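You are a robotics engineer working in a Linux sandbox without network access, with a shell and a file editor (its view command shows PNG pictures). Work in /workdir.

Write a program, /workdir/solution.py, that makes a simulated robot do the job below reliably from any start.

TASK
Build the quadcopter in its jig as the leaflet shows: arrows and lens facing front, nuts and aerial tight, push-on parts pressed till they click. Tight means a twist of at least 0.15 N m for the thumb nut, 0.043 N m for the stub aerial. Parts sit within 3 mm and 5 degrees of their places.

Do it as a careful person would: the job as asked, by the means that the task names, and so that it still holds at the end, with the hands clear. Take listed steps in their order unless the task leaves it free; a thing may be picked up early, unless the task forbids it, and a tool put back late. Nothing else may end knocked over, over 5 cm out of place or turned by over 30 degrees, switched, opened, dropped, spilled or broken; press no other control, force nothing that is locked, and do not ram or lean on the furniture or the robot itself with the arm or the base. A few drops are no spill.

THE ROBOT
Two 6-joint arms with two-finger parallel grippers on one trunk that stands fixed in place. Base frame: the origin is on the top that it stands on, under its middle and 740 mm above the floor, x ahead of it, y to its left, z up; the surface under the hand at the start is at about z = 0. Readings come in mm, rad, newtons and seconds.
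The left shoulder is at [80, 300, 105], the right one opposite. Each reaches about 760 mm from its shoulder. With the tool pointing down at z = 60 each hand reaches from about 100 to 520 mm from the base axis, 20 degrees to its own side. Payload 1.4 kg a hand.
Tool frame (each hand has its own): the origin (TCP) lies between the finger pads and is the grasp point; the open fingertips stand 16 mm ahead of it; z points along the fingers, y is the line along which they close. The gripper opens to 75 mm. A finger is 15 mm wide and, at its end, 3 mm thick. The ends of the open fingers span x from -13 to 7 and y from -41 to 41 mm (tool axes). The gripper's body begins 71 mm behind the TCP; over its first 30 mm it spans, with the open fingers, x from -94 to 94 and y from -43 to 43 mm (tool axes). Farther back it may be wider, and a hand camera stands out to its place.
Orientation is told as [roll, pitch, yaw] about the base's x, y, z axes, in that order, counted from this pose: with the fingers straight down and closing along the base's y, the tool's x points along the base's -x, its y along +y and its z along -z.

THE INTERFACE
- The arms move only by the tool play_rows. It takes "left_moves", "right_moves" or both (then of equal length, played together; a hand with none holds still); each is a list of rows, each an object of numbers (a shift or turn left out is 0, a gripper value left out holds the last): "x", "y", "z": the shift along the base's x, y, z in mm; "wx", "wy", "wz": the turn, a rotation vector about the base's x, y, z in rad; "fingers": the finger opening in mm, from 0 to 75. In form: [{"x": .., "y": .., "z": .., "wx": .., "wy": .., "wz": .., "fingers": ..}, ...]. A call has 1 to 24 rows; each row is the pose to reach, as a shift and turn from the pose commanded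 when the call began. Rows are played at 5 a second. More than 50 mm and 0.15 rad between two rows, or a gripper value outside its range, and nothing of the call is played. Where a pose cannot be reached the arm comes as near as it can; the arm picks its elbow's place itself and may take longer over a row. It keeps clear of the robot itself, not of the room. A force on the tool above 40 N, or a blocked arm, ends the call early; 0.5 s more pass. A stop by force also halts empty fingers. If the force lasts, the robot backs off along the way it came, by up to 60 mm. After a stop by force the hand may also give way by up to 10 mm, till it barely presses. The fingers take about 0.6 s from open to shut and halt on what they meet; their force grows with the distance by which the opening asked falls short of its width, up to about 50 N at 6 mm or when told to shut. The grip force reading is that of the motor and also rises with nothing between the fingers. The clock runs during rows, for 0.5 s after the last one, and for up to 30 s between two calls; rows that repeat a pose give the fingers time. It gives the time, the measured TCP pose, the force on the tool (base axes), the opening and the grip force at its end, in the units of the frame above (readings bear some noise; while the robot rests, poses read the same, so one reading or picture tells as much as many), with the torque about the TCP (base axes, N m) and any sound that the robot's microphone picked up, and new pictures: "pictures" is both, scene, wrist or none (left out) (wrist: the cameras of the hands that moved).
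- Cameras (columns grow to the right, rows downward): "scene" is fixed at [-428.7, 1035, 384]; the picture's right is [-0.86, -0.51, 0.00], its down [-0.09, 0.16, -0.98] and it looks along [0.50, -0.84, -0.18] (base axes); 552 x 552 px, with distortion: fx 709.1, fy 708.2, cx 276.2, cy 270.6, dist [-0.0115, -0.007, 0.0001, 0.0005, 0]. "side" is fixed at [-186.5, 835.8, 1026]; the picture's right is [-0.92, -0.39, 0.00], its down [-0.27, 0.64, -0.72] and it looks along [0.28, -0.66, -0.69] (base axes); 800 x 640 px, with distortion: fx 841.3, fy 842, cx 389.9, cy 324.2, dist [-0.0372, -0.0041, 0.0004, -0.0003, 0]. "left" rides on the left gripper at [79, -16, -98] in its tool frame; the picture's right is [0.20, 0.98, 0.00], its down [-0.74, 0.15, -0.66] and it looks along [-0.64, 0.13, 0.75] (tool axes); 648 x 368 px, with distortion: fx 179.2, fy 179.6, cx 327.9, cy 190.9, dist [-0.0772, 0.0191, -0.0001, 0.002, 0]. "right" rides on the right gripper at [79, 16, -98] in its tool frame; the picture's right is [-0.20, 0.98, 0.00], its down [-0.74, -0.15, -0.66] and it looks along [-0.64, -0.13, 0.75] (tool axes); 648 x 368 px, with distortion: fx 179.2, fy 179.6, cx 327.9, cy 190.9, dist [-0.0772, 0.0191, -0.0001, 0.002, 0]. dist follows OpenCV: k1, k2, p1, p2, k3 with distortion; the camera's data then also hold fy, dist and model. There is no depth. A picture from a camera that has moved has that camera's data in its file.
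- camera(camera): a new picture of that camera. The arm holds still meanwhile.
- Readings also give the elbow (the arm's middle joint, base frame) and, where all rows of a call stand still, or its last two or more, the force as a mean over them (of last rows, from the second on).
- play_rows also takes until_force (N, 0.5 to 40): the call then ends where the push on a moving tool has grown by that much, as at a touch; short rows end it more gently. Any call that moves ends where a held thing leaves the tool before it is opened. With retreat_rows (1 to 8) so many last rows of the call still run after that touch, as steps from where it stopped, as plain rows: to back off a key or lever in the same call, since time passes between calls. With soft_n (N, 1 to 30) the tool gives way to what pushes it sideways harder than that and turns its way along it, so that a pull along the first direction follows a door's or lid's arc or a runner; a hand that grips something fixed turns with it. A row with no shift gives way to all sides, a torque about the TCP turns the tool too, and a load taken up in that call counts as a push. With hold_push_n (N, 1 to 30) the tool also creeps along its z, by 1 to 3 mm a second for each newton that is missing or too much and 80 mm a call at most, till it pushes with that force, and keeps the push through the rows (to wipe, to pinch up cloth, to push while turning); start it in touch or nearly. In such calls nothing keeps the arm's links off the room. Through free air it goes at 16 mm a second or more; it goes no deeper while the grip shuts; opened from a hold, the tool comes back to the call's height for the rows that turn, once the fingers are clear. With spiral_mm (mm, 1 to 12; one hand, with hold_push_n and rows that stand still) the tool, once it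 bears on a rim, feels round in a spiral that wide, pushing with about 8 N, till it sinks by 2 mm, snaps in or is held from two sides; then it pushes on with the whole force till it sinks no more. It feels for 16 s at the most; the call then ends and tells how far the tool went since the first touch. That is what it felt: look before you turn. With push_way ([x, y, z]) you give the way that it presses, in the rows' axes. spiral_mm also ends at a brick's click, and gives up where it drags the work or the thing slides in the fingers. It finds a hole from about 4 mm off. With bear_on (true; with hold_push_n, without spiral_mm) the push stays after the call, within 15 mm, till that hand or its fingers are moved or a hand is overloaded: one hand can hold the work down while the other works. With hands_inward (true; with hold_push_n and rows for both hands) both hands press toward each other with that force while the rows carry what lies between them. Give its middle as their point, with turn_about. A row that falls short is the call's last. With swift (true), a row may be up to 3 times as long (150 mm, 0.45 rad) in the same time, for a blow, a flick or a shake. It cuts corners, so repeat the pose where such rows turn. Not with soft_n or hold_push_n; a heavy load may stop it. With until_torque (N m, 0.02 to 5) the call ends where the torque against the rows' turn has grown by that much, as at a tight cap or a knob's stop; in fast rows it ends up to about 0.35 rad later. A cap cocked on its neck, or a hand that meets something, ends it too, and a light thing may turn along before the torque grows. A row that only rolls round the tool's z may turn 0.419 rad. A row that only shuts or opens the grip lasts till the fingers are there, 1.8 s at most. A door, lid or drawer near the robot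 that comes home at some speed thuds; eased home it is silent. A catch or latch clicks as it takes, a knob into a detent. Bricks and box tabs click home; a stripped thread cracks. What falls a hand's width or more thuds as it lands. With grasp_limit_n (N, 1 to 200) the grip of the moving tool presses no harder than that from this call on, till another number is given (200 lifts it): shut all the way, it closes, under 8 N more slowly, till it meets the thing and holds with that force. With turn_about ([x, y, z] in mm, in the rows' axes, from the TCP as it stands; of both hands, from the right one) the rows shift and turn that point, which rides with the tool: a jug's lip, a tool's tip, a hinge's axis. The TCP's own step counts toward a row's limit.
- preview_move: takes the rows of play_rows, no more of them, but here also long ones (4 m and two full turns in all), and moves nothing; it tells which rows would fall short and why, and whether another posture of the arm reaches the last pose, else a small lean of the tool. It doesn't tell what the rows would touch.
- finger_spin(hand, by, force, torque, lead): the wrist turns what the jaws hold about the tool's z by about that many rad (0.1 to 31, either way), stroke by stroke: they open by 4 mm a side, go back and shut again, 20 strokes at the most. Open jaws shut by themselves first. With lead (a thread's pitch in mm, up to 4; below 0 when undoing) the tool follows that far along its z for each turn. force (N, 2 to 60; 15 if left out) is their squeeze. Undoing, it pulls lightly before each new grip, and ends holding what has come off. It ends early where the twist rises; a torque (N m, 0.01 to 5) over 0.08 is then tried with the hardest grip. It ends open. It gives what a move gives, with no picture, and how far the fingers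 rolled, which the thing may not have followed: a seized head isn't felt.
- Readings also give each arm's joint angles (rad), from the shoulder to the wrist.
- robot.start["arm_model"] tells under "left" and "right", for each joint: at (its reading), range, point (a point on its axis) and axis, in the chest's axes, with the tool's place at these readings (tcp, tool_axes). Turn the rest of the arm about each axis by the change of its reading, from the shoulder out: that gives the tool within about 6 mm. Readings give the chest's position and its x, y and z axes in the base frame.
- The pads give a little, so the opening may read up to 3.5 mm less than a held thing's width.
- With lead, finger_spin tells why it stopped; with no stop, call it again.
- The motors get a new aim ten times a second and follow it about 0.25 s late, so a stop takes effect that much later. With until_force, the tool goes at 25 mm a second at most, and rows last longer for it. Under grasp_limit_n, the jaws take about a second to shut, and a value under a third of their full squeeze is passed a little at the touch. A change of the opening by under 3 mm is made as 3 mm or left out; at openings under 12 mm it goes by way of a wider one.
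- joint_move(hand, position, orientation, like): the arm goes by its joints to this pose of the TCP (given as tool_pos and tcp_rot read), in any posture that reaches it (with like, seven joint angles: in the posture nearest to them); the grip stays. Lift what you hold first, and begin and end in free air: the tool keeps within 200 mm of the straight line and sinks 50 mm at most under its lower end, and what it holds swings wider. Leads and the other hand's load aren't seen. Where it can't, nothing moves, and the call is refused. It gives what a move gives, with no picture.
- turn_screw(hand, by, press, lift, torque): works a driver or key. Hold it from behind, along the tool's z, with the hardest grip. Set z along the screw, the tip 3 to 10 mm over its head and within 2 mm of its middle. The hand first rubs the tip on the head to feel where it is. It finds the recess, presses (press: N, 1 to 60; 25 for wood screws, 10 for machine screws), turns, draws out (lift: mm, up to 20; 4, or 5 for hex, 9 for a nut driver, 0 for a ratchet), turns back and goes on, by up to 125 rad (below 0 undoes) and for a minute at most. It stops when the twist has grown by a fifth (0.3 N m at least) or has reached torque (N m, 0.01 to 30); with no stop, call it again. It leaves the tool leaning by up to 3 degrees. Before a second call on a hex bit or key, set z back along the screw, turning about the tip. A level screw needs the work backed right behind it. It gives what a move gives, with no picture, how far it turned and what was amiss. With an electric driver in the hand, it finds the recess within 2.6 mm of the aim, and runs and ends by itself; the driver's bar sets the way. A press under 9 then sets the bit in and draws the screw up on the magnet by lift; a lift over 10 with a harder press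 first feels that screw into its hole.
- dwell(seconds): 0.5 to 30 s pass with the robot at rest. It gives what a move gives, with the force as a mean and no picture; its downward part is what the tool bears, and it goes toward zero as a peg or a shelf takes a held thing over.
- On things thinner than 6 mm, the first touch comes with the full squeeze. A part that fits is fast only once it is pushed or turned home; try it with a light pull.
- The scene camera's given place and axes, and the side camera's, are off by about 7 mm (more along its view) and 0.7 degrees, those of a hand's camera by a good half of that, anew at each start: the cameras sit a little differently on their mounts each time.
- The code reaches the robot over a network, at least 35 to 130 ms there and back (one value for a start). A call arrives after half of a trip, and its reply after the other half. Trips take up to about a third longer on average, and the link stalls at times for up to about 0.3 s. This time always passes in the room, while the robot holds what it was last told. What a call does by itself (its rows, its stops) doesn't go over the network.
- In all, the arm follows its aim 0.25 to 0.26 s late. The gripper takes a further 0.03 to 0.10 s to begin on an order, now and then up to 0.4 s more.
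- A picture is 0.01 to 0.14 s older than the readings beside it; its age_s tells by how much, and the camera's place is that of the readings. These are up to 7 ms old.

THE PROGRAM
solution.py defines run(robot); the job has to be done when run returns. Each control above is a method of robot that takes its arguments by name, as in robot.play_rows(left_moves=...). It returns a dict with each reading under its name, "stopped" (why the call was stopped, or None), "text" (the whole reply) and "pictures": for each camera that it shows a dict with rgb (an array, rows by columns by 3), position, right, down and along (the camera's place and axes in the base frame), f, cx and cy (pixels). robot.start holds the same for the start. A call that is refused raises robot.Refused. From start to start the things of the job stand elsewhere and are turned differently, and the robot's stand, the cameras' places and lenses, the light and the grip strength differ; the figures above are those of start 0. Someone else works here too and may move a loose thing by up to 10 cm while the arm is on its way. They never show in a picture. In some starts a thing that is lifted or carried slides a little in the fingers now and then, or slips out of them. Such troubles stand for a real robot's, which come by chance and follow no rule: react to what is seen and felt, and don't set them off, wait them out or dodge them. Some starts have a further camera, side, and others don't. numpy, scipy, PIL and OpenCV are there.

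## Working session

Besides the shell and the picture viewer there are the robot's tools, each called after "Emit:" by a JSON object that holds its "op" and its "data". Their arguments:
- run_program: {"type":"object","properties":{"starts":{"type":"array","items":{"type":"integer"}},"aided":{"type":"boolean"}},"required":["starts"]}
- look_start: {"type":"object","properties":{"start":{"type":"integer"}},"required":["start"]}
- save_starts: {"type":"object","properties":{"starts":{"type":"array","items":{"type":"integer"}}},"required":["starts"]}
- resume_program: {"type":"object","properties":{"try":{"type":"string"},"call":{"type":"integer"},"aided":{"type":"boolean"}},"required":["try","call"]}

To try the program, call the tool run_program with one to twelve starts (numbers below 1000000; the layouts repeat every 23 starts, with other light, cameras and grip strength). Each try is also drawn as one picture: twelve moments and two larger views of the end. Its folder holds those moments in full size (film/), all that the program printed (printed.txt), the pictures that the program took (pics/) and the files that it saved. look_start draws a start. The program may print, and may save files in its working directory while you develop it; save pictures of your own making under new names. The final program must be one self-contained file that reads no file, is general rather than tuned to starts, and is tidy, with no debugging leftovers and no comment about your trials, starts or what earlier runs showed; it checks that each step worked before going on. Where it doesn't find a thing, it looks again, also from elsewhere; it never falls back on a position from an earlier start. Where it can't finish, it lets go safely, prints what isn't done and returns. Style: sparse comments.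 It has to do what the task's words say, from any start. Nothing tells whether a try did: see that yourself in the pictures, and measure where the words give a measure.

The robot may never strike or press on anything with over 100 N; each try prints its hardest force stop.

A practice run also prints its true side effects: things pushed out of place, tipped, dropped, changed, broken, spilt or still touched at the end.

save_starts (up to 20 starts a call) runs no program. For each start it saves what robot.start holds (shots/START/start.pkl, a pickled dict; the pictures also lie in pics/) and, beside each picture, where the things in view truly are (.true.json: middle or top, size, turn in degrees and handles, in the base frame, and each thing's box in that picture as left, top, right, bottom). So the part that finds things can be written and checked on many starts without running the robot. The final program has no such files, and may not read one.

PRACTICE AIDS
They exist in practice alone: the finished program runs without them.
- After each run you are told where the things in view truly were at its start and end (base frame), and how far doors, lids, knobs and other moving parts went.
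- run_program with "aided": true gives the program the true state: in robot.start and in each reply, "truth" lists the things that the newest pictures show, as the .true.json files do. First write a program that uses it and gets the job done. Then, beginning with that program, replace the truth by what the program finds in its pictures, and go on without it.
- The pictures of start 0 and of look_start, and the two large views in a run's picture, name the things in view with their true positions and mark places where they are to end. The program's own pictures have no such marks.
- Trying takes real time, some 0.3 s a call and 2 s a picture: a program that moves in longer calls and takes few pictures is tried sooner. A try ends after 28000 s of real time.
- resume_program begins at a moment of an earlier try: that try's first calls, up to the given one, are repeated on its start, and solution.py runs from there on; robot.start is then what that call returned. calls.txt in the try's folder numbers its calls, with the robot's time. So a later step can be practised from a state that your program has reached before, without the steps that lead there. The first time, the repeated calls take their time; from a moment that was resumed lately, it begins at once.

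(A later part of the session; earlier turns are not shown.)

```bash
cd /workdir; cat src/h_cell.py; cat dev/full.py dev/common.py; cat /tmp/s.sh
```

```text
# ---------------------------------------------------------------- the workplace

GAZES = np.array([rz(a) @ ry(-p) @ rx(s) @ DOWN for a in np.arange(24) * PI / 12
                  for p in (-0.35, -0.15, 0, 0.15, 0.3, 0.45, 0.65) for s in (-0.4, -0.2, 0, 0.2, 0.4)])
PARKED = np.array([0, -0.25, 1.8, 1.35, PI / 2, 0])
RAISED = np.array([0, 0.1, 1.2, 1.35, PI / 2, 0])
RETREATS = [(20, 0, 0), (45, 0, 0), (30, 25, 0), (55, 45, 0), (100, 0, 0), (90, 70, 0), (160, 40, 0)] + [
    (up, back, turn * PI / 4) for up, back in ((25, 30), (8, 35), (50, 70)) for turn in (4, 2, -2, 1, -1, 3, -3, 0)]
LIFTS = np.array([(0, -lift, bend, 0, 0, 0) for lift, bend in ((0.06, 0), (0.15, 0.05), (0.3, 0.15), (0.1, -0.15))])
SIGHT = unit(np.array([0, -0.42, 1]))
FLOOR_GRID = grid((-60, -720), (860, 680), 4)
LEAFLET_BEHIND_JIG, LEAFLET_DEPTH, LEAFLET_WIDTH = 152, 230, 420


def best_run(gains, places):
    """The ends of the stretch with the largest sum, and that sum."""
    total = np.r_[0, gains.cumsum()]
    end = (total - np.minimum.accumulate(total)).argmax()
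    start = total[:end + 1].argmin()
    edges = np.r_[places - 2, places[-1] + 2]
    return edges[start], edges[end], total[end] - total[start]


class Cell:
    """The two arms, what they have found, and their ways through it."""

    def __init__(self, robot):
        self.cal = Calibration()
        self.hands = [Hand(robot, side, self.cal) for side in SIDES]
        self.jig, self.parts, self.views, self.surveyed = None, [], [], False
        self.table, self.table_turn = np.array([[-20., -425.], [735., 340.]]), 0.0
        self.leaflet, self.measured = (455, -330, 330), False
        self.lay_ground()

    def other(self, hand):
        return self.hands[1 - self.hands.index(hand)]

    def off_table(self, points):
        """Distances beyond the table's front, right, back and left edges."""
        local = points[..., :2] @ rz(self.table_turn)[:2, :2]
        return np.concatenate([self.table[0] - local, local - self.table[1]], -1)

    def lay_ground(self):
        """The heights of all that never moves. Walls stand at the back and right, other work lies on the left."""
        x, y = Heights.cells()
        cos, sin = np.float32([np.cos(self.table_turn), np.sin(self.table_turn)])
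        u, v, ground = x * cos + y * sin, y * cos - x * sin, np.zeros(Heights.SHAPE, np.int16)
        (front, right), (back, left) = self.table
        self.top = (u > front) & (u < back) & (v > right) & (v < left)
        wall, (foot, low, high) = 15 * self.measured, self.leaflet
        other_work = np.where(v > left + 110, 300 if self.measured else 70, 70)
        for part in self.parts:
            if part.state == 'loose' and self.off_table(part.middle())[3] > -15:
                away = np.hypot(x - part.middle()[0], y - part.middle()[1]) - part.kind.radius
                other_work = np.select([away < 22, away < 110], [0, np.minimum(other_work // 2, 75)], other_work)
        blocks = [(v > left + 20, other_work), ((u > back + wall) | (v < right - wall) | (np.hypot(np.maximum(x, 0), y) < 28), 900),
                  ((v > low - 4) & (v < high + 4), np.clip((u - foot) * 1.6 + 6, 0, 265))]
        blocks += [(np.hypot(x, y) < r, height) for r, height in ((40, 112), (51, 72), (57, 52))]
        for side in SIDES:
            a, b, _ = np.float32(apply(self.cal.foot(side), SHOULDER[side]))
            blocks += [(np.hypot(x - a, y - b) < 46, 170),
                       ((abs(x - a + 7) < 43) & (abs(y - b) < 106), np.clip(72 - 0.6 * abs(y - b), 0, 60))]
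        for where, height in blocks:
            np.maximum(ground, where * np.int16(10 * height), out=ground)
        self.ground = Heights(ground)
        self.remap()

    def heights_without(self, part, to_come=()):
        return Heights(self.ground.map, [apply(b.T, s.points) for b in [*self.standing(part), *to_come] for s in b.model.solids])

    def remap(self):
        """Until the parts are known, anything may stand on the table."""
        self.heights = self.heights_without(None) if self.surveyed else Heights(np.maximum(self.ground.map, 620))

    def room(self, hand, q, extra=10):
        frames = hand.frames(q)
        load = None if hand.load is None else apply(self.cal.mount(hand.side) @ hand.grip, hand.load.kind.skin)
        return np.min([self.heights.room(hand.side, frames, hand.gap, extra, load), apart(frames, self.other(hand).frames()) + 5,
                       off_itself(hand.side, q, hand.gap) + 6 - max(extra, 8)], 0)

    def clear_way(self, hand, a, b, extra=10, least=6):
        return self.room(hand, np.linspace(a, b, int(abs(b - a).max() / 0.025) + 3), extra).min() > least

    def retreats(self, hand, q):
        """Postures above or beside this one: with the tool kept as it is where that can be, or lifted from the shoulder."""
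        T = hand.tool(q)
        inward = unit((SHOULDER[hand.side] - T[:3, 3]) * [1, 1, 0])
        found = hand.readings(np.array([shifted(T, up * UP + rz(turn) @ inward * back) for up, back, turn in RETREATS]))
        found = np.r_[found[np.isfinite(found).all(1)], q + LIFTS]
        return hand.within_range(found[np.argsort(hand.slack(found) < 0.02, kind='stable')])

    def ways_out(self, hand, q):
        """This posture, and roomy ones near it to which the way from it is clear."""
        extra = 1 if self.room(hand, q, 1) > -3 else -5
        least, ways = min(4, self.room(hand, q, extra) - 1), [q]
        for way in self.retreats(hand, q):
            if len(ways) < 7 and self.room(hand, way) > 6 and self.clear_way(hand, q, way, extra, least):
                ways.append(way)
        return ways

    def work_free(self, hand):
        """Moves a hand that has no clear way out to where it has more room."""
        found = self.retreats(hand, hand.q)
        ways = np.array([np.linspace(hand.q, way, 9)[1:] for way in found])
        hand.sweep(found[(np.minimum(self.room(hand, ways, -5), 5).sum(1) + np.minimum(self.room(hand, found), 10)).argmax()], 15)

    def route(self, hand, q, start=None):
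        if hand.slack(q) < -0.02:
            return None
        starts, ends = self.ways_out(hand, hand.q if start is None else start), self.ways_out(hand, q)
        for i, j in sorted(itertools.product(range(len(starts)), range(len(ends))), key=sum):
            if self.clear_way(hand, starts[i], ends[j]):
                return [starts[i]] * (i > 0) + [ends[j]] + [q] * (j > 0)
        for via in [PARKED, *(np.where(np.arange(6) % 5, raised, share * starts[0] + (1 - share) * q)
                              for raised in (PARKED, RAISED) for share in (0.5, 0, 1, 0.25, 0.75))]:
            i = next((i for i, way in enumerate(starts) if self.clear_way(hand, way, via)), None)
            j = next((j for j, way in enumerate(ends) if i is not None and self.clear_way(hand, via, way)), None)
            if j is not None:
                return [starts[i]] * (i > 0) + [via, ends[j]] + [q] * (j > 0)
        return None

    def hand_out(self):
        return max(self.hands, key=lambda hand: abs(hand.q - PARKED).max())

    def park(self, hand):
        if abs(hand.q - PARKED).max() > 0.15:
            self.travel(hand, PARKED, False)

    def travel(self, hand, q, make_way=True):
        if make_way:
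            self.park(self.other(hand))
        way = self.route(hand, q)
        if way is None and self.route(hand, PARKED) is None:
            self.work_free(hand)
            way = self.route(hand, q)
        if way is None:
            raise Fault(f'the {hand.side} arm has no free way')
        for step in way:
            hand.sweep(step)

    # ------------------------------------------------------------ looking

    def viewpoints(self, hand, target, distances):
        """Postures that look at a point, with how slanted the view is and the distance."""
        mount = self.cal.mount(hand.side)
        ray = mount[:3, :3] @ SIGHT
        T = np.array([pose(target - R @ (mount[:3, 3] + d * ray), R) for R in GAZES for d in distances])
        q, slant = hand.readings(T), np.arccos(-T[:, 2, :3] @ ray)
        good = np.flatnonzero((hand.slack(q) > 0.1) & (q[:, 2] < 2.5) & (slant < 1.0))
        good = good[self.room(hand, q[good], 16) > 18] if len(good) else good
        return q[good], slant[good], np.tile(distances, len(GAZES))[good]

    def look_from(self, hand, postures, cost):
        """A picture from the cheapest of the postures that the arm can get to."""
        for k in np.argsort(cost)[:6]:
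            if self.route(hand, postures[k]):
                with contextlib.suppress(Fault):
                    self.travel(hand, postures[k])
                    return self.look(hand)
        return None

    def look_at(self, hand, target, distance=250, slant=0.0):
        self.park(self.other(hand))
        q, slants, distances = self.viewpoints(hand, target, distance * np.array([0.85, 1, 1.15, 1.35]))
        return self.look_from(hand, q, 1.5 * (slants - slant) ** 2 + abs(distances - distance) / 150
                              + 0.1 * abs(q - hand.q).max(1, initial=0))

    def look(self, hand):
        view = hand.picture()
        self.place_view(view)
        self.tone(hand, view)
        return view

    def place_view(self, view):
        mount = self.cal.mount(view.side)
        view.T = self.cal.tool(view.side, view.q, view.lag) @ mount
        view.riders = [(gripper_model(round(view.gap)), inv(mount))]

    def on_table(self, spots, margin=12, beyond=0):
        """beyond is how much of the bench that joins the table on the left counts as well."""
        off = self.off_table(spots)
        next_door = (off[..., :3].max(-1) < 0) & (off[..., 3] > 0) & (off[..., 3] < beyond)
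        return next_door | (off.max(-1) < margin) & (self.ground.above(spots * [1, 1, 0], 0) > -10)

    def tone(self, hand, view):
        """Evens out a picture's colours and marks where loose parts could show."""
        pixels = grid((1.5, 1.5), view.size, 4)
        shape, spots = pixels.shape[:2], view.on_plane(pixels, 0)
        unhidden = view.trace(view.with_riders([]), view.rays(pixels))[0] < 0
        free = unhidden & self.on_table(spots, 3)
        likely = free | unhidden & self.on_table(view.on_plane(pixels, 30), beyond=130)
        view.free = cv2.resize(np.uint8(likely.reshape(shape)), tuple(view.size), interpolation=cv2.INTER_NEAREST) > 0
        if self.measured:
            view.brink = (*rz(self.table_turn)[:2, 1], self.table[1, 1])
        if self.jig:
            free &= abs(apply(inv(self.jig.T), spots)[:, :2]).max(1) > 99
        free = free.reshape(shape)
        small = reduced(view, shape)[free]
        if len(small) > 300:
            blueness = tones(small) @ [0, -1, 1]
            hand.table_colours.append(np.median(small[blueness > np.percentile(blueness, 85) - 0.1], 0))
        even_out(view, free, np.median(hand.table_colours or [TABLE], 0))

    def measure_table(self):
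        """Finds the table's edges and the leaflet's foot from where the pictures show bare table."""
        spots = np.concatenate([FLOOR_GRID, 0 * FLOOR_GRID[..., :1]], -1)
        votes = 0
        for view in self.views:
            self.place_view(view)
            local = apply(inv(view.T), spots)
            uv = view.pixels(local)
            tone = view.sample(uv, 'tones') - tones(TABLE)
            votes += ((norm(tone[..., 1:]) < 0.055) & (abs(tone[..., 0]) < 0.55) & view.inside(uv, 2)
                      & (view.sample(uv, 'burnt') == 0) & (local[..., 2] > 0.35 * norm(local)) & (norm(local) < 750))
        us, vs, best = FLOOR_GRID[0, :, 0], FLOOR_GRID[:, 0, 1], None
        for turn in np.arange(-6, 6.1, 0.5) * DEG:
            cells = np.float32((FLOOR_GRID @ rz(-turn)[:2, :2] - FLOOR_GRID[0, 0]) / 4)
            bare = cv2.remap(np.float32(votes >= 2), cells, None, cv2.INTER_LINEAR)
            right, left, across = best_run(bare[:, (us > 120) & (us < 480)].mean(1) - 0.3, vs)
            _, back, along = best_run(bare[(vs > right) & (vs < left)].mean(0) - 0.2, us)
            if best is None or across + along > best[0]:
                best = across + along, turn, bare, right, left, back
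        _, self.table_turn, bare, right, left, back = best
        u, v = self.jig.T[:2, 3] @ rz(self.table_turn)[:2, :2]
        foot = best_run(np.where(us > u + 104, 0.5 - bare[abs(vs - v) < 130].mean(0), -1), us)[0]
        foot = min(foot, u + LEAFLET_BEHIND_JIG)
        strip = 0.35 - bare[:, (us > foot + 6) & (us < foot + 50)].mean(1)
        low, high, _ = best_run(np.where(abs(vs - v) < 300, strip, -1), vs)
        self.leaflet = foot, min(low, high - LEAFLET_WIDTH), max(high, low + LEAFLET_WIDTH)
        self.table, self.measured = np.array([[-20, right], [min(back, foot + LEAFLET_DEPTH), left]]), True
        self.lay_ground()

    def open_to(self, view, spots):
        """Which spots a view shows from near by and from well above."""
        self.place_view(view)
        rays = spots - view.T[:3, 3]
        passing = spots - np.linspace(0.4, 0.9, 6)[:, None, None] * rays
        return (view.inside(view.project(spots), 20) & (norm(rays) < 350) & (unit(rays)[:, 2] < -0.55)
                & (view.trace(view.with_riders([]), unit(rays))[0] < 0) & (self.ground.above(passing, 0).min(0) > 0))

    def survey(self, views, times):
        """Adds views until every spot within reach has been seen so many times."""
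        spots = grid(self.table[0] + [90, 30], self.table[1] + [-30, 50], 30).reshape(-1, 2)
        spots = np.c_[spots, np.zeros(len(spots))] @ rz(-self.table_turn)
        spots = spots[self.on_table(spots, 0, 50) & (abs(spots - self.jig.T[:3, 3]).max(1) > 105)]
        seen = sum((self.open_to(view, spots) for view in views), np.zeros(len(spots)))
        for hand, sign in zip(self.hands, (1, -1)):
            own = (sign * spots[:, 1] > 0) & (norm(spots - SHOULDER[hand.side]) < 680)
            for _ in range(7):
                wanting = spots[own & (seen < times)]
                if len(wanting) < 3:
                    break
                around = norm(wanting[:, None] - wanting) < 120
                target = wanting[around.sum(1).argmax()]
                own &= norm(spots - target) > 45
                view = self.look_at(hand, target)
                if view:
                    views.append(view)
                    seen += self.open_to(view, spots)

    def sight_jig(self, view):
        """Finds the jig in a view and learns the arm's errors from it."""
        seen = None
        if self.jig and any(s[0] == view.side for s in self.cal.sightings):
            seen = Body(self.jig.model, self.jig.T, spread_of(8, 3))
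            fit([view], [seen], (6, 4, 3, 2), coarse=12)
        if seen is None or seen.support < 0.58:
            seen = find_jig(view)
        if seen is None or seen.support < 0.5 or seen.extent < 450:
            return False
        if self.jig is None:
            self.jig = Body(JIG.model, resting(JIG, 0, seen.T[:2, 3], heading(seen.T)))
            self.jig.anchor = self.jig.T, spread_of((100, 100, 0.01), (0.01, 0.01, 30))
        self.cal.add(view, self.jig, seen.T, 4 * seen.doubt + spread_of(0.35, 0.1))
        self.cal.solve(3)
        return True

    def calibrate(self, hand):
        """Looks at the jig from postures that differ as much as can be."""
        self.park(self.other(hand))
        been, sighted = [], 0
        for _ in range(16):
            centre = self.jig.T[:3, 3] if self.jig else np.array([360., 0, 0])
            q, slant, _ = self.viewpoints(hand, centre + 15 * UP, np.array([205, 250, 310] if sighted > 1 else [260, 300]))
            novelty = np.min([norm((q - b) * [1.5, 2, 2, 1.5, 1.5, 0.7]) for b in been], 0) if been else 0
            view = self.look_from(hand, q, (0.8 if sighted > 1 else 3) * slant ** 2 - novelty)
            been.append(hand.q)
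            if view is not None:
                hand.find_mount(view)
                self.place_view(view)
                self.views.append(view)
                sighted += self.sight_jig(view)
            if sighted >= 7:
                return
        raise Fault(f'the {hand.side} camera has not found the jig')

    # ------------------------------------------------------------ finding the parts

    def standing(self, but=None):
        return [self.jig] + [part for part in self.parts if part.state != 'held' and part is not but]

    def missing(self, kind):
        return kind.count - sum(part.kind is kind for part in self.parts)

    def second_looks(self, part, views):
        """The part as the nearest views that take it in have it."""
        near = [(norm(part.middle() - view.T[:3, 3]), k) for k, view in enumerate(views)
                if view.inside(view.project(part.middle()), 12)]
        looks = []
        for distance, k in sorted(near):
            if distance < 430 and (len(looks) < 4 or sum(seen.looks_right() for _, seen in looks) < 3):
                seen = refit(views[k], part, self.standing(part), 6, 4)
                looks += [(views[k], seen)] * int(seen.shown > 0.75)
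        return looks

    def find_parts(self, views, anyhow=False):
        """Adds the missing parts that the views show; with anyhow also those that have tipped or lie off the table."""
        keys = list(dict.fromkeys(kind.key for kind in KINDS if self.missing(kind)))
        patches = [{key: blots(view, key, view.free) for key in keys} for view in views]
        beyond = 115 if anyhow else 20
        for key in keys:
            kinds = [kind for kind in KINDS if kind.key == key]
            seeds = [(view.on_plane(middle, 10)[0], view, middle, area)
                     for view, found in zip(views, patches) for middle, area in found[key]]
            seeds.sort(key=lambda seed: norm(seed[0] - seed[1].T[:3, 3]) + 500 * (self.off_table(seed[0])[3] > 12))
            tried = []
            for at, view, middle, area in seeds:
                patch = view.rays(middle + grid((-2, -2), (3, 3), 2))
                if (not any(map(self.missing, kinds)) or norm(at - view.T[:3, 3]) > 480 or self.off_table(at)[3] > beyond + 20
                        or sum(norm(at - t) < 15 for t in tried) > 3 or (view.trace(self.standing(), patch)[0] >= 0).any()):
                    continue
                part = explain(view, middle, area, kinds, self.standing(), anyhow)
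                tried += [at] * (part is not None)
                if part and self.missing(part.kind) and part.looks_right() and self.on_table(part.middle(), beyond=beyond):
                    looks = [(v, seen) for v, seen in self.second_looks(part, views) if v is not view]
                    if sum(seen.looks_right() for _, seen in looks) >= min(0.3 * len(looks), 2):
                        self.parts.append(part)
                        self.learn_from(part, [(view, part)] + looks)

    def learn_from(self, part, looks):
        """Uses the lines of sight to a loose part to learn the arms' errors away from the jig."""
        part.mark = Body(part.model, part.T)
        part.mark.anchor = part.T, spread_of((50, 50, 0.2), (0.1, 0.1, 40))
        for view, seen in looks:
            if seen.looks_right():
                ray = unit(seen.T[:3, 3] - view.T[:3, 3])
                doubt = spread_of(0.9, 20)
                doubt[:3, :3] += 12 ** 2 * np.outer(ray, ray)
                self.cal.add(view, part.mark, seen.T, doubt)

    def take_stock(self):
        """Learns the arms' errors, the table and the parts."""
        for hand in self.hands:
            self.park(hand)
        for hand in self.hands:
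            self.calibrate(hand)
            self.park(hand)
            self.views.append(self.look(hand))
        for times in (2, 4, 6):
            self.measure_table()
            self.survey(self.views, times)
            self.measure_table()
            for view in self.views:
                self.tone(self.hands[SIDES.index(view.side)], view)
            self.find_parts(self.views, anyhow=times > 4)
            self.cal.solve(3)
            for part in self.parts:
                part.T = laid_flat(part.kind, part.rest, pose(part.mark.T[:3, 3], part.T[:3, :3]))
            if not any(map(self.missing, KINDS)):
                break
        self.jig.anchor = self.jig.T, spread_of(0.01, 0.01)
        dump_views(self.views)  # DEV
        self.surveyed, self.views = True, []
        self.lay_ground()

    def review(self, view, around, within=200):
        """Checks the loose parts near a point against a view, and looks for those that have gone."""
        gone = []
        for part in self.parts:
            if part.state == 'loose' and norm(part.middle() - around) < within and norm(part.middle() - view.T[:3, 3]) < 330:
                seen = refit(view, part, self.standing(part), 4, 5)
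                if seen.looks_right():
                    part.T = seen.T if norm(part.middle() - around) < 20 else part.T
                elif seen.shown > 0.8 and seen.is_gone():
                    note('gone', view, seen, part.kind.name)
                    gone.append(part)
        if gone:
            self.find_again(gone, [view])
        return not gone

    def find_again(self, gone, views, *kinds):
        self.parts = [part for part in self.parts if part not in gone]
        self.find_parts(views, anyhow=True)
        self.search([*kinds, *(part.kind for part in gone)], [part.middle() for part in gone], views)

    def search(self, kinds, near=(), views=()):
        """Looks for missing parts, first near some points and then all over the table."""
        self.surveyed, views = False, list(views)
        self.remap()
        for point, (distance, slant), hand in itertools.product(near, ((280, 0), (230, 0.55)), self.hands):
            if any(map(self.missing, kinds)) and not hand.load:
                views += filter(None, [self.look_at(hand, point, distance, slant)])
                self.find_parts(views, anyhow=True)
        for times in (1, 3):
            if any(map(self.missing, kinds)):
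                self.survey(views, times)
                self.find_parts(views, anyhow=True)
        self.surveyed = True
        self.lay_ground()
_do_step=Job.do_step
def _ds(self,step):
    try: return _do_step(self,step)
    except GiveUp as e:
        print('!!!! GIVEUP',e)
        if any(h.load for h in self.cell.hands) or len(self.done)<5 or 'MOCK' in os.environ: raise
        return Part(step.kind,self.goal(step))
Job.do_step=_ds
def finish_run(job):
    try:
        if job.cell.jig is None:
            job.cell.take_stock(); print('missing',[k.name for k in KINDS if job.cell.missing(k)]); checkpoint(job)
        job.build(); job.look_over()
        print('ALL DONE',job.doubts)
    except BaseException: traceback.print_exc(file=sys.stdout)
    try: job.finish()
    except BaseException: traceback.print_exc(file=sys.stdout)
    print('END t %.0f cpu %.0f rss %d'%(job.cell.hands[0].robot.t,time.process_time(),rss()))
def run(robot):
    quiet(); robot=Counted(robot); robot.cap=3800
    finish_run(Job(Cell(robot)))


import pickle,time,os,sys,traceback,types,glob,resource
np.set_printoptions(precision=2,suppress=True,linewidth=170)
SOL=types.ModuleType('sol'); sys.modules['sol']=SOL
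for _n,_v in list(globals().items()):
    if isinstance(_v,type) and _v.__module__==__name__ or _n in ('Hold','Leg','Step','Thread'): _v.__module__='sol'; setattr(SOL,_n,_v)
SHARED={k.name:k for k in KINDS+[JIG]}; SHARED.update({'m '+k.name:k.model for k in KINDS+[JIG]}); SHARED.update(plate=PLATE,stand=STAND); NAME={id(k.model):k.name for k in KINDS+[JIG]}; NAME.update({id(PLATE):'plate',id(STAND):'stand'})
class TimeUp(BaseException): pass
class Counted:
    cap=1e9
    def __init__(s,robot,n=0): s.robot,s.n,s.start,s.Refused=robot,n,robot.start,robot.Refused; s.t=robot.start.get('time_s',0)
    def __getattr__(s,name):
        def call(**k):
            if s.t>s.cap: s.cap=1e9; raise TimeUp()
            r=getattr(s.robot,name)(**k); s.n+=1; s.t=r.get('time_s',s.t); return r
        return call
def save_state(c,robot,tag):
    class P(pickle.Pickler):
        def persistent_id(s,o):
            if o is robot: return 'robot'
            if isinstance(o,Heights) or o is c.top or any(o is h.reply for h in c.hands): return 'none'
            if isinstance(o,(Kind,Model)):
                for n,v in SHARED.items():
                    if v is o: return n
    with open('ck_%d_%s.pkl'%(robot.n,tag),'wb') as f: P(f).dump(c)
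def load_state(path,robot):
    class U(pickle.Unpickler):
        def persistent_load(s,n): return robot if n=='robot' else None if n=='none' else SHARED[n]
    c=U(open(path,'rb')).load(); c.lay_ground()
    for h in c.hands:
        for k,v in dict(failed=[],sounds=[],hold=None).items(): h.__dict__.setdefault(k,v)
    if robot:
        for h in c.hands: h.read(robot.start)
    return c
def resume(robot,folder,n):
    robot=Counted(robot,n); return load_state(glob.glob('/workdir/runs/%s/ck_%d_*.pkl'%(folder,n))[0],robot),robot
def slim(v):
    d={k:x for k,x in v.__dict__.items() if k not in ('exposure','riders','free')}
    d['gain'],d['light']=v.exposure.gain,np.float16(v.exposure.light[::2,::2]); return d
def put(name,x):
    if not os.environ.get('NOPUT'):
        with open(name,'ab') as f: pickle.dump(x,f)
def get_all(name):
    out=[]
    with open(name,'rb') as f:
        while True:
            try: out.append(pickle.load(f))
            except Exception: return out[0] if len(out)==1 and isinstance(out[0],list) else out
def dump_views(views):
    for v in views: put('views.pkl',slim(v))
NOTES=[0]; CURRENT=[None,None]
def note(tag,*a):
    out=[tag]
    hs=[x for x in a if isinstance(x,Hand)]
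    if hs and CURRENT[0] and tag.strip() in ('lowered','stroke','push','stirred') and 'truth' in hs[0].reply: a=a+('TRUE',tr(hs[0],CURRENT[0],CURRENT[1]))
    for x in a:
        if isinstance(x,View):
            put('notes.pkl',(tag,slim(x),[(NAME.get(id(b.model),'plate'),b.T) for b in a if isinstance(b,Body)])); out.append('#%d'%NOTES[0]); NOTES[0]+=1
        elif isinstance(x,Body): out.append('sup %.2f ext %d'%(x.support,x.extent)+(' match %.2f shown %.2f'%(x.match,x.shown) if hasattr(x,'match') else ''))
        elif isinstance(x,Hand): out.append('gap %.1f F %s'%(x.gap,x.force.round(1)))
        elif isinstance(x,np.ndarray) and x.shape==(6,) and abs(x[3:]).max()<0.2 and (x<0).any(): out.append(str(np.r_[x[:3],x[3:]/DEG].round(1)))
        else: out.append(str(x))
    print(*out)
def best_leg(c,kind,goal):
    plans=[Planner(c,p,goal) for p in c.parts if p.kind is kind and p.state=='loose']
    for P in sorted(plans,key=lambda P:getattr(P.best_leg(),'cost',99)):
        leg=P.first_leg()
        if leg: break
    return leg,P.part
def said(h):
    t=h.reply['text'].split('\n'); return ' | '.join(l for l in t if not l.startswith(('left_','right_','chest','time_s','left joints','right joints')))
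def quiet(): sys.stdout=open('log.txt','w',1)
_play=Hand.play
def _logged(self,aims,fingers=None,look=False,**how):
    a0,q0,r=self.aim,self.q,'raised'
    try: r=_play(self,aims,fingers,look,**how); return r
    finally:
        R=self.reply
        put('plays.pkl',dict(side=self.side,a0=a0,q0=q0,aims=np.array(aims),q=self.q,how=how,stopped=r,force=self.force,torque=np.array(R[self.side+'_torque']),t=R['time_s'],n=getattr(self.robot,'n',0),said=said(self),fingers=fingers,gap=self.gap))
Hand.play=_logged
_picture=Hand.picture
def _pic(self):
    v=_picture(self); v.call=getattr(self.robot,'n',0); v.hash=int(v.exposure.raw[::3,::3].sum()); return v
Hand.picture=_pic
def tr(h,name,near):
    L=[t for t in h.reply.get('truth',[]) if name in t['name']]
    L.sort(key=lambda t:norm(np.array(t['centre'][:2])-near[:2]))
    return [L[0][k] for k in ('centre','yaw','tilt')] if L else None
def jac(side,q):
    fr=links(side,q); T=fr[-1]@FLANGE; ax=joint_axes(fr)
    return np.c_[np.cross(ax,T[:3,3]-fr[:,:3,3])/1000,ax]
def rss(): return resource.getrusage(resource.RUSAGE_SELF).ru_maxrss//1024
def checkpoint(job):
    c=job.cell; r=c.hands[0].robot; c.dev=(job.done,job.fast,job.doubts); save_state(c,r,'s%d'%len(job.done)); print('## step',len(job.done),'call',r.n,'t %.0f cpu %.0f rss %d'%(r.t,time.process_time(),rss()))
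def job_of(c):
    job=Job(c)
    if isinstance(getattr(c,'dev',None),tuple) and len(c.dev)>=2:
        job.done,job.fast=c.dev[0],c.dev[1] or []
        if len(c.dev)>2: job.doubts=c.dev[2]
    return job
_fit_part=Fitter.fit_part
def _fp(self,leg,fussy):
    CURRENT[:]=leg.hand.load.kind.name,leg.target[:3,3]; print('goal',leg.target[:3,3].round(1)); return _fit_part(self,leg,fussy)
Fitter.fit_part=_fp
#!/bin/bash
for f in /workdir/runs/$1_*/log.txt; do echo "--- $(basename $(dirname $f)) $(grep -c '^== ' $f) legs"; grep '^\(Trying\|While\|!!!!\|ALL\|END\|missing\|clearing\|CLICK\|sol\.\|[A-Za-z]*Error\|Stopping\|Not done\|The quad\)' $f | cut -c1-130 | uniq -c | head -${N:-14}; done
```

```bash
cd /workdir; grep -n '== flight' /tmp/m2.txt | head; awk '/== flight/{c++} c>=1' /tmp/m2.txt | cut -c1-170 | head -150
```

```text
228:== flight controller [ 504. -457.] right via cost 26.3 pen 1.1 tilt 42/42 t 1436.800000000148
235:== flight controller [169.  84.] left last cost 0.4 pen 0.0 tilt 0/0 t 1482.4000000001515
318:== flight controller [170.  85.] left last cost 0.4 pen 0.0 tilt 0/0 t 1672.600000000164
349:== flight controller [ 139. -116.] right last cost 2.3 pen 0.0 tilt 9/9 t 1751.400000000169
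== flight controller [ 504. -457.] right via cost 26.3 pen 1.1 tilt 42/42 t 1436.800000000148
hover #70 sup 0.89 ext 349 match 0.76 shown 1.00 [ 0.2  0.7 -0.   0.  -0.   0.1] gap 45.5 F [0 0 0]
closed #71 sup 0.77 ext 277 match 0.76 shown 0.97 [ 1.3  0.3 -0.   0.   0.   0.1] gap 35.6 F [0 0 0] [ 0.7 -0.1  2.6 -0.  -0.   0.1]
held #72 sup 0.77 ext 277 match 0.76 shown 0.97 [ 0. -0. -0.  0.  0.  0.] [1.16 1.04] slid 0.0
held #73 sup 0.78 ext 277 match 0.78 shown 0.97 [-0.  0. -0. -0. -0.  0.] [1.17 1.05] slid 0.0
down [-0.5 -1.3  0.5 -0.4  0.2 -0. ] gap 35.6 F [0.  0.  2.8]
left #74 sup 0.89 ext 341 match 0.77 shown 1.00 [-0.6 -0.4  0.   0.  -0.  -0.4]
== flight controller [169.  84.] left last cost 0.4 pen 0.0 tilt 0/0 t 1482.4000000001515
hover #75 sup 0.96 ext 373 match 0.79 shown 1.00 [ 0. -0. -0.  0.  0.  0.] gap 46.0 F [0 0 0]
closed #76 sup 0.94 ext 389 match 0.82 shown 0.99 [-0.1 -0.  -0.   0.   0.  -0. ] gap 30.8 F [0 0 0] [ 0.1  1.   0.7  0.4 -0.   0. ]
goal [340.6  22.9  48.5]
jig #77 sup 0.90 ext 679 [-0.1  0.1  0.1 -0.1 -0.   0. ] [ 0.   0.1 -0.  -0.   0.   0. ]
held #78 sup 0.93 ext 389 match 0.81 shown 0.99 [ 0.  0. -0. -0.  0. -0.] [1.34 1.22] slid 0.0
jig #79 sup 0.91 ext 681 [-0.1  0.1  0.  -0.1 -0.1  0. ] [-0.   0.1 -0.   0.   0.  -0. ]
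held #80 sup 0.93 ext 389 match 0.81 shown 0.99 [ 0.  0. -0. -0. -0. -0.] [1.34 1.22] slid 0.0
lined up [ 0.2 -0.2 10.  -0.1 -0.2 -0. ] [0. 0. 0.]
lowered [-0.2  0.2  1.3  0.2  0.2  0. ] gap 30.8 F [0.  0.  3.2] 
 push 8 sunk -1.0 [0. 0. 0. 0. 0. 0.] gap 30.8 F [ 0.   0.  12.7] 
 push 13 sunk -1.7 [0. 0. 0. 0. 0. 0.] gap 30.8 F [ 0.   0.  19.9] 
 push 17 sunk -2.2 [0. 0. 0. 0. 0. 0.] gap 30.8 F [ 0.   0.  25.7] 
 push 20 sunk -2.5 [0. 0. 0. 0. 0. 0.] gap 30.8 F [ 0.  0. 30.] 
 push 23 sunk -2.9 [0. 0. 0. 0. 0. 0.] gap 30.8 F [ 0.   0.  34.4] 
jig #81 sup 0.90 ext 730 [-0.  0.  0. -0. -0.  0.] [-0.   0.1 -0.   0.  -0.  -0. ]
held #82 sup 0.92 ext 389 match 0.80 shown 0.99 [ 0.   0.  -0.   0.   0.1 -0. ] [1.32 1.2 ] slid 0.0
lined up [-0.9 -0.1  9.2 -0.  -0.  -0.1] [ 1.34  0.3  -1.99]
lowered [-0.1  0.6  3.2  0.2  0.2  0.1] gap 30.8 F [0.  0.  4.4] 
 stirred [ 3.8 -0.6  0.6 -0.1  0.1 -0.1] gap 30.8 F [0 0 0]
lowered [ 0.9 -0.7  3.2 -0.1 -0.1 -0.1] gap 30.8 F [0.  0.  2.7] 
 stirred [-3.1 -5.5  0.1 -0.1  0.1 -0.1] gap 30.8 F [0 0 0]
lowered [-1.  -2.2  3.2 -0.1 -0.1 -0.2] gap 30.8 F [0.  0.  2.7] 
jig #83 sup 0.91 ext 704 [ 0.   0.2  0.  -0.1 -0.   0. ] [-0.   0.1 -0.   0.   0.  -0. ]
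held #84 sup 0.93 ext 389 match 0.81 shown 0.99 [ 0.  0. -0. -0.  0. -0.] [1.34 1.22] slid 0.0
lined up [ 0.8 -0.7  9.9 -0.2 -0.3 -0. ] [ 1.75  0.39 -2.6 ]
lowered [ 0.  -0.   3.8  0.1  0.1  0. ] gap 30.8 F [0.  0.  4.7] 
 stirred [ 3.7 -0.6  1.2 -0.1  0.1 -0.1] gap 30.8 F [0 0 0]
lowered [ 2.1 -0.9  0.7 -0.1 -0.1 -0.1] gap 30.8 F [0.  0.  3.1] 
 push 8 sunk -1.0 [0. 0. 0. 0. 0. 0.] gap 30.8 F [ 0.   0.  14.7] 
 push 13 sunk -1.7 [0. 0. 0. 0. 0. 0.] gap 30.8 F [ 0.  0. 22.] 
 push 17 sunk -2.2 [0. 0. 0. 0. 0. 0.] gap 30.8 F [ 0.   0.  27.8] 
 push 20 sunk -2.6 [0. 0. 0. 0. 0. 0.] gap 30.8 F [ 0.   0.  32.2] 
 push 23 sunk -3.0 [0. 0. 0. 0. 0. 0.] gap 30.8 F [ 0.   0.  36.5] 
jig #85 sup 0.90 ext 717 [-0.   0.2  0.  -0.1 -0.   0. ] [-0.   0.1 -0.   0.   0.   0. ]
held #86 sup 0.93 ext 389 match 0.81 shown 0.99 [ 0.  0. -0. -0.  0. -0.] [1.33 1.21] slid 0.0
lined up [ 1.5 -0.3  8.7 -0.1 -0.1  0. ] [ 1.75  0.39 -2.6 ]
lowered [-0.3  0.1  3.9  0.1  0.1  0. ] gap 30.8 F [0.  0.  4.8] 
 stirred [ 3.7 -0.6  1.2 -0.1  0.1 -0.1] gap 30.8 F [0 0 0]
lowered [-0.3 -0.5 -1.3 -0.1 -0.1 -0.1] gap 30.8 F [0 0 0] 
 push 8 sunk -1.0 [0. 0. 0. 0. 0. 0.] gap 30.8 F [ 0.   0.  15.8] 
 push 13 sunk -1.7 [0. 0. 0. 0. 0. 0.] gap 30.8 F [ 0.   0.  23.1] 
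 push 17 sunk -2.2 [0. 0. 0. 0. 0. 0.] gap 30.8 F [ 0.   0.  28.9] 
 push 20 sunk -2.6 [0. 0. 0. 0. 0. 0.] gap 30.8 F [ 0.   0.  33.2] 
 push 23 sunk -3.0 [0. 0. 0. 0. 0. 0.] gap 30.8 F [ 0.   0.  37.6] 
jig #87 sup 0.91 ext 699 [-0.1  0.1  0.  -0.1 -0.  -0. ] [-0.   0.1 -0.   0.   0.  -0. ]
held #88 sup 0.92 ext 389 match 0.80 shown 0.99 [ 0. -0. -0. -0. -0. -0.] [1.32 1.21] slid 0.0
lined up [-1.9 -0.6  8.6 -0.1 -0.1 -0.1] [ 1.75  0.39 -2.6 ]
lowered [-0.   0.3  3.8  0.1  0.1  0. ] gap 30.8 F [0.  0.  4.7] 
 stirred [ 3.8 -0.6  1.2 -0.1  0.1 -0.1] gap 30.8 F [0 0 0]
lowered [ 2.2 -0.9  0.7 -0.1 -0.1 -0.1] gap 30.8 F [0.  0.  3.1] 
 push 8 sunk -1.0 [0. 0. 0. 0. 0. 0.] gap 30.8 F [ 0.   0.  14.6] 
 push 13 sunk -1.7 [0. 0. 0. 0. 0. 0.] gap 30.8 F [ 0.   0.  21.9] 
 push 17 sunk -2.2 [0. 0. 0. 0. 0. 0.] gap 30.8 F [ 0.   0.  27.7] 
 push 20 sunk -2.6 [0. 0. 0. 0. 0. 0.] gap 30.8 F [ 0.  0. 32.] 
 push 23 sunk -3.0 [0. 0. 0. 0. 0. 0.] gap 30.8 F [ 0.   0.  36.4] 
jig #89 sup 0.89 ext 743 [ 0.1  0.2  0.1 -0.1 -0.   0. ] [ 0.   0.1  0.  -0.  -0.  -0. ]
held #90 sup 0.92 ext 389 match 0.80 shown 0.99 [ 0.   0.  -0.1  0.   0.1 -0. ] [1.32 1.2 ] slid 0.0
lined up [ 0.5  1.8  8.6 -0.1 -0.1  0.1] [ 1.75  0.39 -2.6 ]
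lowered [-0.5 -0.1  3.8  0.1  0.1 -0.1] gap 30.8 F [0.  0.  4.7] 
 stirred [ 3.6 -0.7  1.2 -0.1  0.1 -0.1] gap 30.8 F [0 0 0]
lowered [ 2.1 -1.   0.7 -0.1 -0.1 -0.1] gap 30.8 F [0.  0.  3.1] 
 push 8 sunk -1.0 [0. 0. 0. 0. 0. 0.] gap 30.8 F [ 0.   0.  14.6] 
 push 13 sunk -1.7 [0. 0. 0. 0. 0. 0.] gap 30.8 F [ 0.   0.  21.9] 
 push 17 sunk -2.2 [0. 0. 0. 0. 0. 0.] gap 30.8 F [ 0.   0.  27.7] 
 push 20 sunk -2.6 [0. 0. 0. 0. 0. 0.] gap 30.8 F [ 0.  0. 32.] 
 push 23 sunk -3.0 [0. 0. 0. 0. 0. 0.] gap 30.8 F [ 0.   0.  36.4] 
jig #91 sup 0.91 ext 731 [-0.1  0.1  0.  -0.1 -0.  -0. ] [-0.   0.1 -0.  -0.  -0.  -0.1]
held #92 sup 0.92 ext 389 match 0.80 shown 0.99 [ 0.  0. -0.  0.  0. -0.] [1.32 1.21] slid 0.0
lined up [-0.4 -2.1  8.6 -0.1 -0.1 -0.1] [ 1.75  0.39 -2.6 ]
lowered [-0.   0.3  3.8  0.1  0.1  0. ] gap 30.8 F [0.  0.  4.7] 
 stirred [ 3.8 -0.6  1.2 -0.1  0.1 -0.1] gap 30.8 F [0 0 0]
lowered [ 0.9 -0.7 -0.3 -0.1 -0.1 -0.1] gap 30.8 F [0.  0.  3.1] 
 push 8 sunk -1.0 [0. 0. 0. 0. 0. 0.] gap 30.8 F [ 0.   0.  15.3] 
 push 13 sunk -1.7 [0. 0. 0. 0. 0. 0.] gap 30.8 F [ 0.   0.  22.5] 
 push 17 sunk -2.2 [0. 0. 0. 0. 0. 0.] gap 30.8 F [ 0.   0.  28.4] 
 push 20 sunk -2.6 [0. 0. 0. 0. 0. 0.] gap 30.8 F [ 0.   0.  32.7] 
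 push 23 sunk -3.0 [0. 0. 0. 0. 0. 0.] gap 30.8 F [ 0.   0.  37.1] 
   FAULT ('the flight controller does not go into its place',) fit_part:264 < _fp:104 < do_step:62 < _ds:3 < build:133
Trying again: the flight controller does not go into its place.
held #93 sup 0.94 ext 389 match 0.82 shown 0.99 [ 0. -0. -0.  0.  0. -0.] [1.35 1.23] slid 0.0
down [-0.4  0.6  0.2  0.3  0.2  0. ] gap 30.8 F [0.  0.  2.2]
left #94 sup 0.96 ext 421 match 0.80 shown 1.00 [-0.4  0.7  0.  -0.  -0.   0.1]
== flight controller [170.  85.] left last cost 0.4 pen 0.0 tilt 0/0 t 1672.600000000164
hover #95 sup 0.97 ext 398 match 0.79 shown 1.00 [ 0.2  0.  -0.  -0.  -0.  -0. ] gap 46.0 F [0 0 0]
closed #96 sup 0.96 ext 374 match 0.81 shown 0.99 [-0.  0. -0. -0. -0. -0.] gap 30.9 F [0 0 0] [-0.1  0.6  0.7  0.3  0.1 -0.1]
goal [340.6  22.9  48.5]
jig #97 sup 0.89 ext 693 [-0.1 -0.   0.  -0.  -0.  -0. ] [-0.   0.1  0.  -0.  -0.   0. ]
held #98 sup 0.96 ext 374 match 0.80 shown 0.99 [ 0. -0. -0. -0. -0. -0.] [1.36 1.25] slid 0.0
jig #99 sup 0.92 ext 686 [-0. -0.  0. -0. -0. -0.] [-0.   0.1  0.   0.   0.  -0. ]
held #100 sup 0.96 ext 374 match 0.81 shown 0.99 [ 0. -0.  0. -0. -0. -0.] [1.36 1.25] slid 0.0
lined up [ 0.2 -0.2 10.  -0.1 -0.1 -0. ] [0. 0. 0.]
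lowered [-0.2  0.3  1.2  0.2  0.2  0. ] gap 30.9 F [0.  0.  3.2] 
 push 8 sunk -1.0 [0. 0. 0. 0. 0. 0.] gap 30.9 F [ 0.   0.  12.6] 
 push 13 sunk -1.6 [0. 0. 0. 0. 0. 0.] gap 30.9 F [ 0.   0.  19.7] 
 push 17 sunk -2.2 [0. 0. 0. 0. 0. 0.] gap 30.9 F [ 0.   0.  25.5] 
 push 20 sunk -2.5 [0. 0. 0. 0. 0. 0.] gap 30.9 F [ 0.   0.  29.8] 
 push 23 sunk -2.9 [0. 0. 0. 0. 0. 0.] gap 30.9 F [ 0.   0.  34.1] 
jig #101 sup 0.90 ext 723 [-0. -0.  0. -0. -0. -0.] [-0.   0.1  0.  -0.   0.  -0. ]
held #102 sup 0.96 ext 374 match 0.80 shown 0.99 [ 0. -0. -0.  0. -0. -0.] [1.36 1.25] slid 0.0
lined up [-0.6  0.9  8.8  0.1  0.1 -0.2] [ 0.3  -1.37 -2.03]
lowered [-0.5  0.6  3.2  0.3  0.2  0. ] gap 30.9 F [0.  0.  4.4] 
 stirred [ 3.6 -0.7  3.2 -0.   0.1 -0.1] gap 30.9 F [0.  0.  1.6]
lowered [ 1.  -0.5  3.2 -0.  -0.  -0.1] gap 30.9 F [0.  0.  3.8] 
 stirred [-3.2 -5.6  0.  -0.   0.1 -0.1] gap 30.9 F [0 0 0]
lowered [-1.  -2.4 -0.3 -0.1 -0.1 -0.1] gap 30.9 F [0.  0.  2.7] 
 push 8 sunk -1.0 [0. 0. 0. 0. 0. 0.] gap 30.9 F [ 0.   0.  14.8] 
 push 13 sunk -1.7 [0. 0. 0. 0. 0. 0.] gap 30.9 F [ 0.  0. 22.] 
 push 17 sunk -2.2 [0. 0. 0. 0. 0. 0.] gap 30.9 F [ 0.   0.  27.8] 
 push 20 sunk -2.6 [0. 0. 0. 0. 0. 0.] gap 30.9 F [ 0.   0.  32.1] 
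 push 23 sunk -2.9 [0. 0. 0. 0. 0. 0.] gap 30.9 F [ 0.   0.  36.4] 
fitted #103 sup 0.09 ext 411 match -0.04 shown 1.00 [ 0.1  1.  -0.6 -0.1  0.  -0. ]
fitted #104 sup 0.09 ext 363 match -0.03 shown 1.00 [-0.1 -0.2 -0.   0.  -0.   0. ]
fitted #105 sup 0.06 ext 343 match -0.04 shown 1.00 [-0.2  0.9 -0.8 -0.1 -0.  -0.1]
== flight controller [ 139. -116.] right last cost 2.3 pen 0.0 tilt 9/9 t 1751.400000000169
hover #106 sup 0.97 ext 395 match 0.79 shown 1.00 [ 0.   0.1 -0.  -0.  -0.   0.1] gap 46.0 F [0 0 0]
closed #107 sup 0.94 ext 362 match 0.81 shown 0.99 [-0.1 -0.  -0.  -0.   0.   0. ] gap 30.8 F [0. 0. 0.] [-0.  -0.   1.5 -0.   0.  -0. ]
goal [340.6  22.9  48.5]
jig #108 sup 0.91 ext 761 [-0.1 -0.1  0.   0.  -0.  -0. ] [ 0.  -0.  -0.   0.  -0.  -0.1]
held #109 sup 0.94 ext 362 match 0.80 shown 0.99 [-0.  0. -0. -0.  0.  0.] [1.34 1.22] slid 0.0
jig #110 sup 0.91 ext 746 [-0.  -0.   0.1 -0.  -0.  -0. ] [ 0.  -0.  -0.   0.  -0.  -0.1]
held #111 sup 0.94 ext 362 match 0.80 shown 0.99 [-0.  0. -0. -0.  0.  0.] [1.34 1.22] slid 0.0
lined up [-0.4 -0.9  6.7 -0.2  0.4  0. ] [0. 0. 0.]
lowered [-0.3  0.7  1.1  0.2 -0.2 -0. ] gap 30.8 F [0.  0.  0.8] 
 push 8 sunk -1.3 [0. 0. 0. 0. 0. 0.] gap 30.8 F [ 0.   0.  13.6] 
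 push 13 sunk -2.1 [0. 0. 0. 0. 0. 0.] gap 30.8 F [ 0.   0.  21.5] 
 push 17 sunk -2.8 [0. 0. 0. 0. 0. 0.] gap 30.8 F [ 0.   0.  27.8] 
 push 20 sunk -3.3 [0. 0. 0. 0. 0. 0.] gap 30.8 F [ 0.   0.  32.5] 
 push 23 sunk -3.8 [0. 0. 0. 0. 0. 0.] gap 30.8 F [ 0.   0.  37.3] 
jig #112 sup 0.91 ext 776 [-0. -0.  0.  0. -0.  0.] [ 0.1 -0.   0.   0.   0.  -0.1]
held #113 sup 0.94 ext 362 match 0.80 shown 0.99 [-0. -0. -0.  0.  0.  0.] [1.34 1.22] slid 0.0
lined up [ 0.1  0.2  9.9  0.2 -0.2  0. ] [ 0.34  1.93 -2.08]
lowered [ 0.   0.1  3.2 -0.   0.  -0. ] gap 30.8 F [0.  0.  3.9] 
 stirred [ 4.   0.2  1.4  0.1 -0.   0. ] gap 30.8 F [0 0 0]
lowered [-0.3  0.8  3.2  0.2 -0.2 -0. ] gap 30.8 F [0.  0.  2.1] 
 stirred [-2.9 -4.8  3.2  0.1 -0.   0. ] gap 30.8 F [0.  0.  1.4]
lowered [ 0.8  1.6  3.2  0.4 -0.4 -0. ] gap 30.8 F [0.  0.  3.1] 
jig #114 sup 0.91 ext 785 [-0.1 -0.   0.   0.  -0.   0. ] [-0.1 -0.   0.   0.   0.  -0. ]
held #115 sup 0.94 ext 362 match 0.80 shown 0.99 [-0.  0. -0. -0.  0. -0.] [1.34 1.22] slid 0.0
lined up [-0.  -0.3  6.7 -0.2  0.1 -0.1] [ 0.43  2.5  -2.71]
lowered [-0.1  0.7  3.8  0.3 -0.   0.1] gap 30.8 F [0.  0.  2.4] 
 stirred [ 4.   0.2  2.   0.1 -0.   0. ] gap 30.8 F [0 0 0]
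lowered [ 1.1  0.8  1.1  0.2 -0.2 -0. ] gap 30.8 F [0.  0.  2.4] 
```

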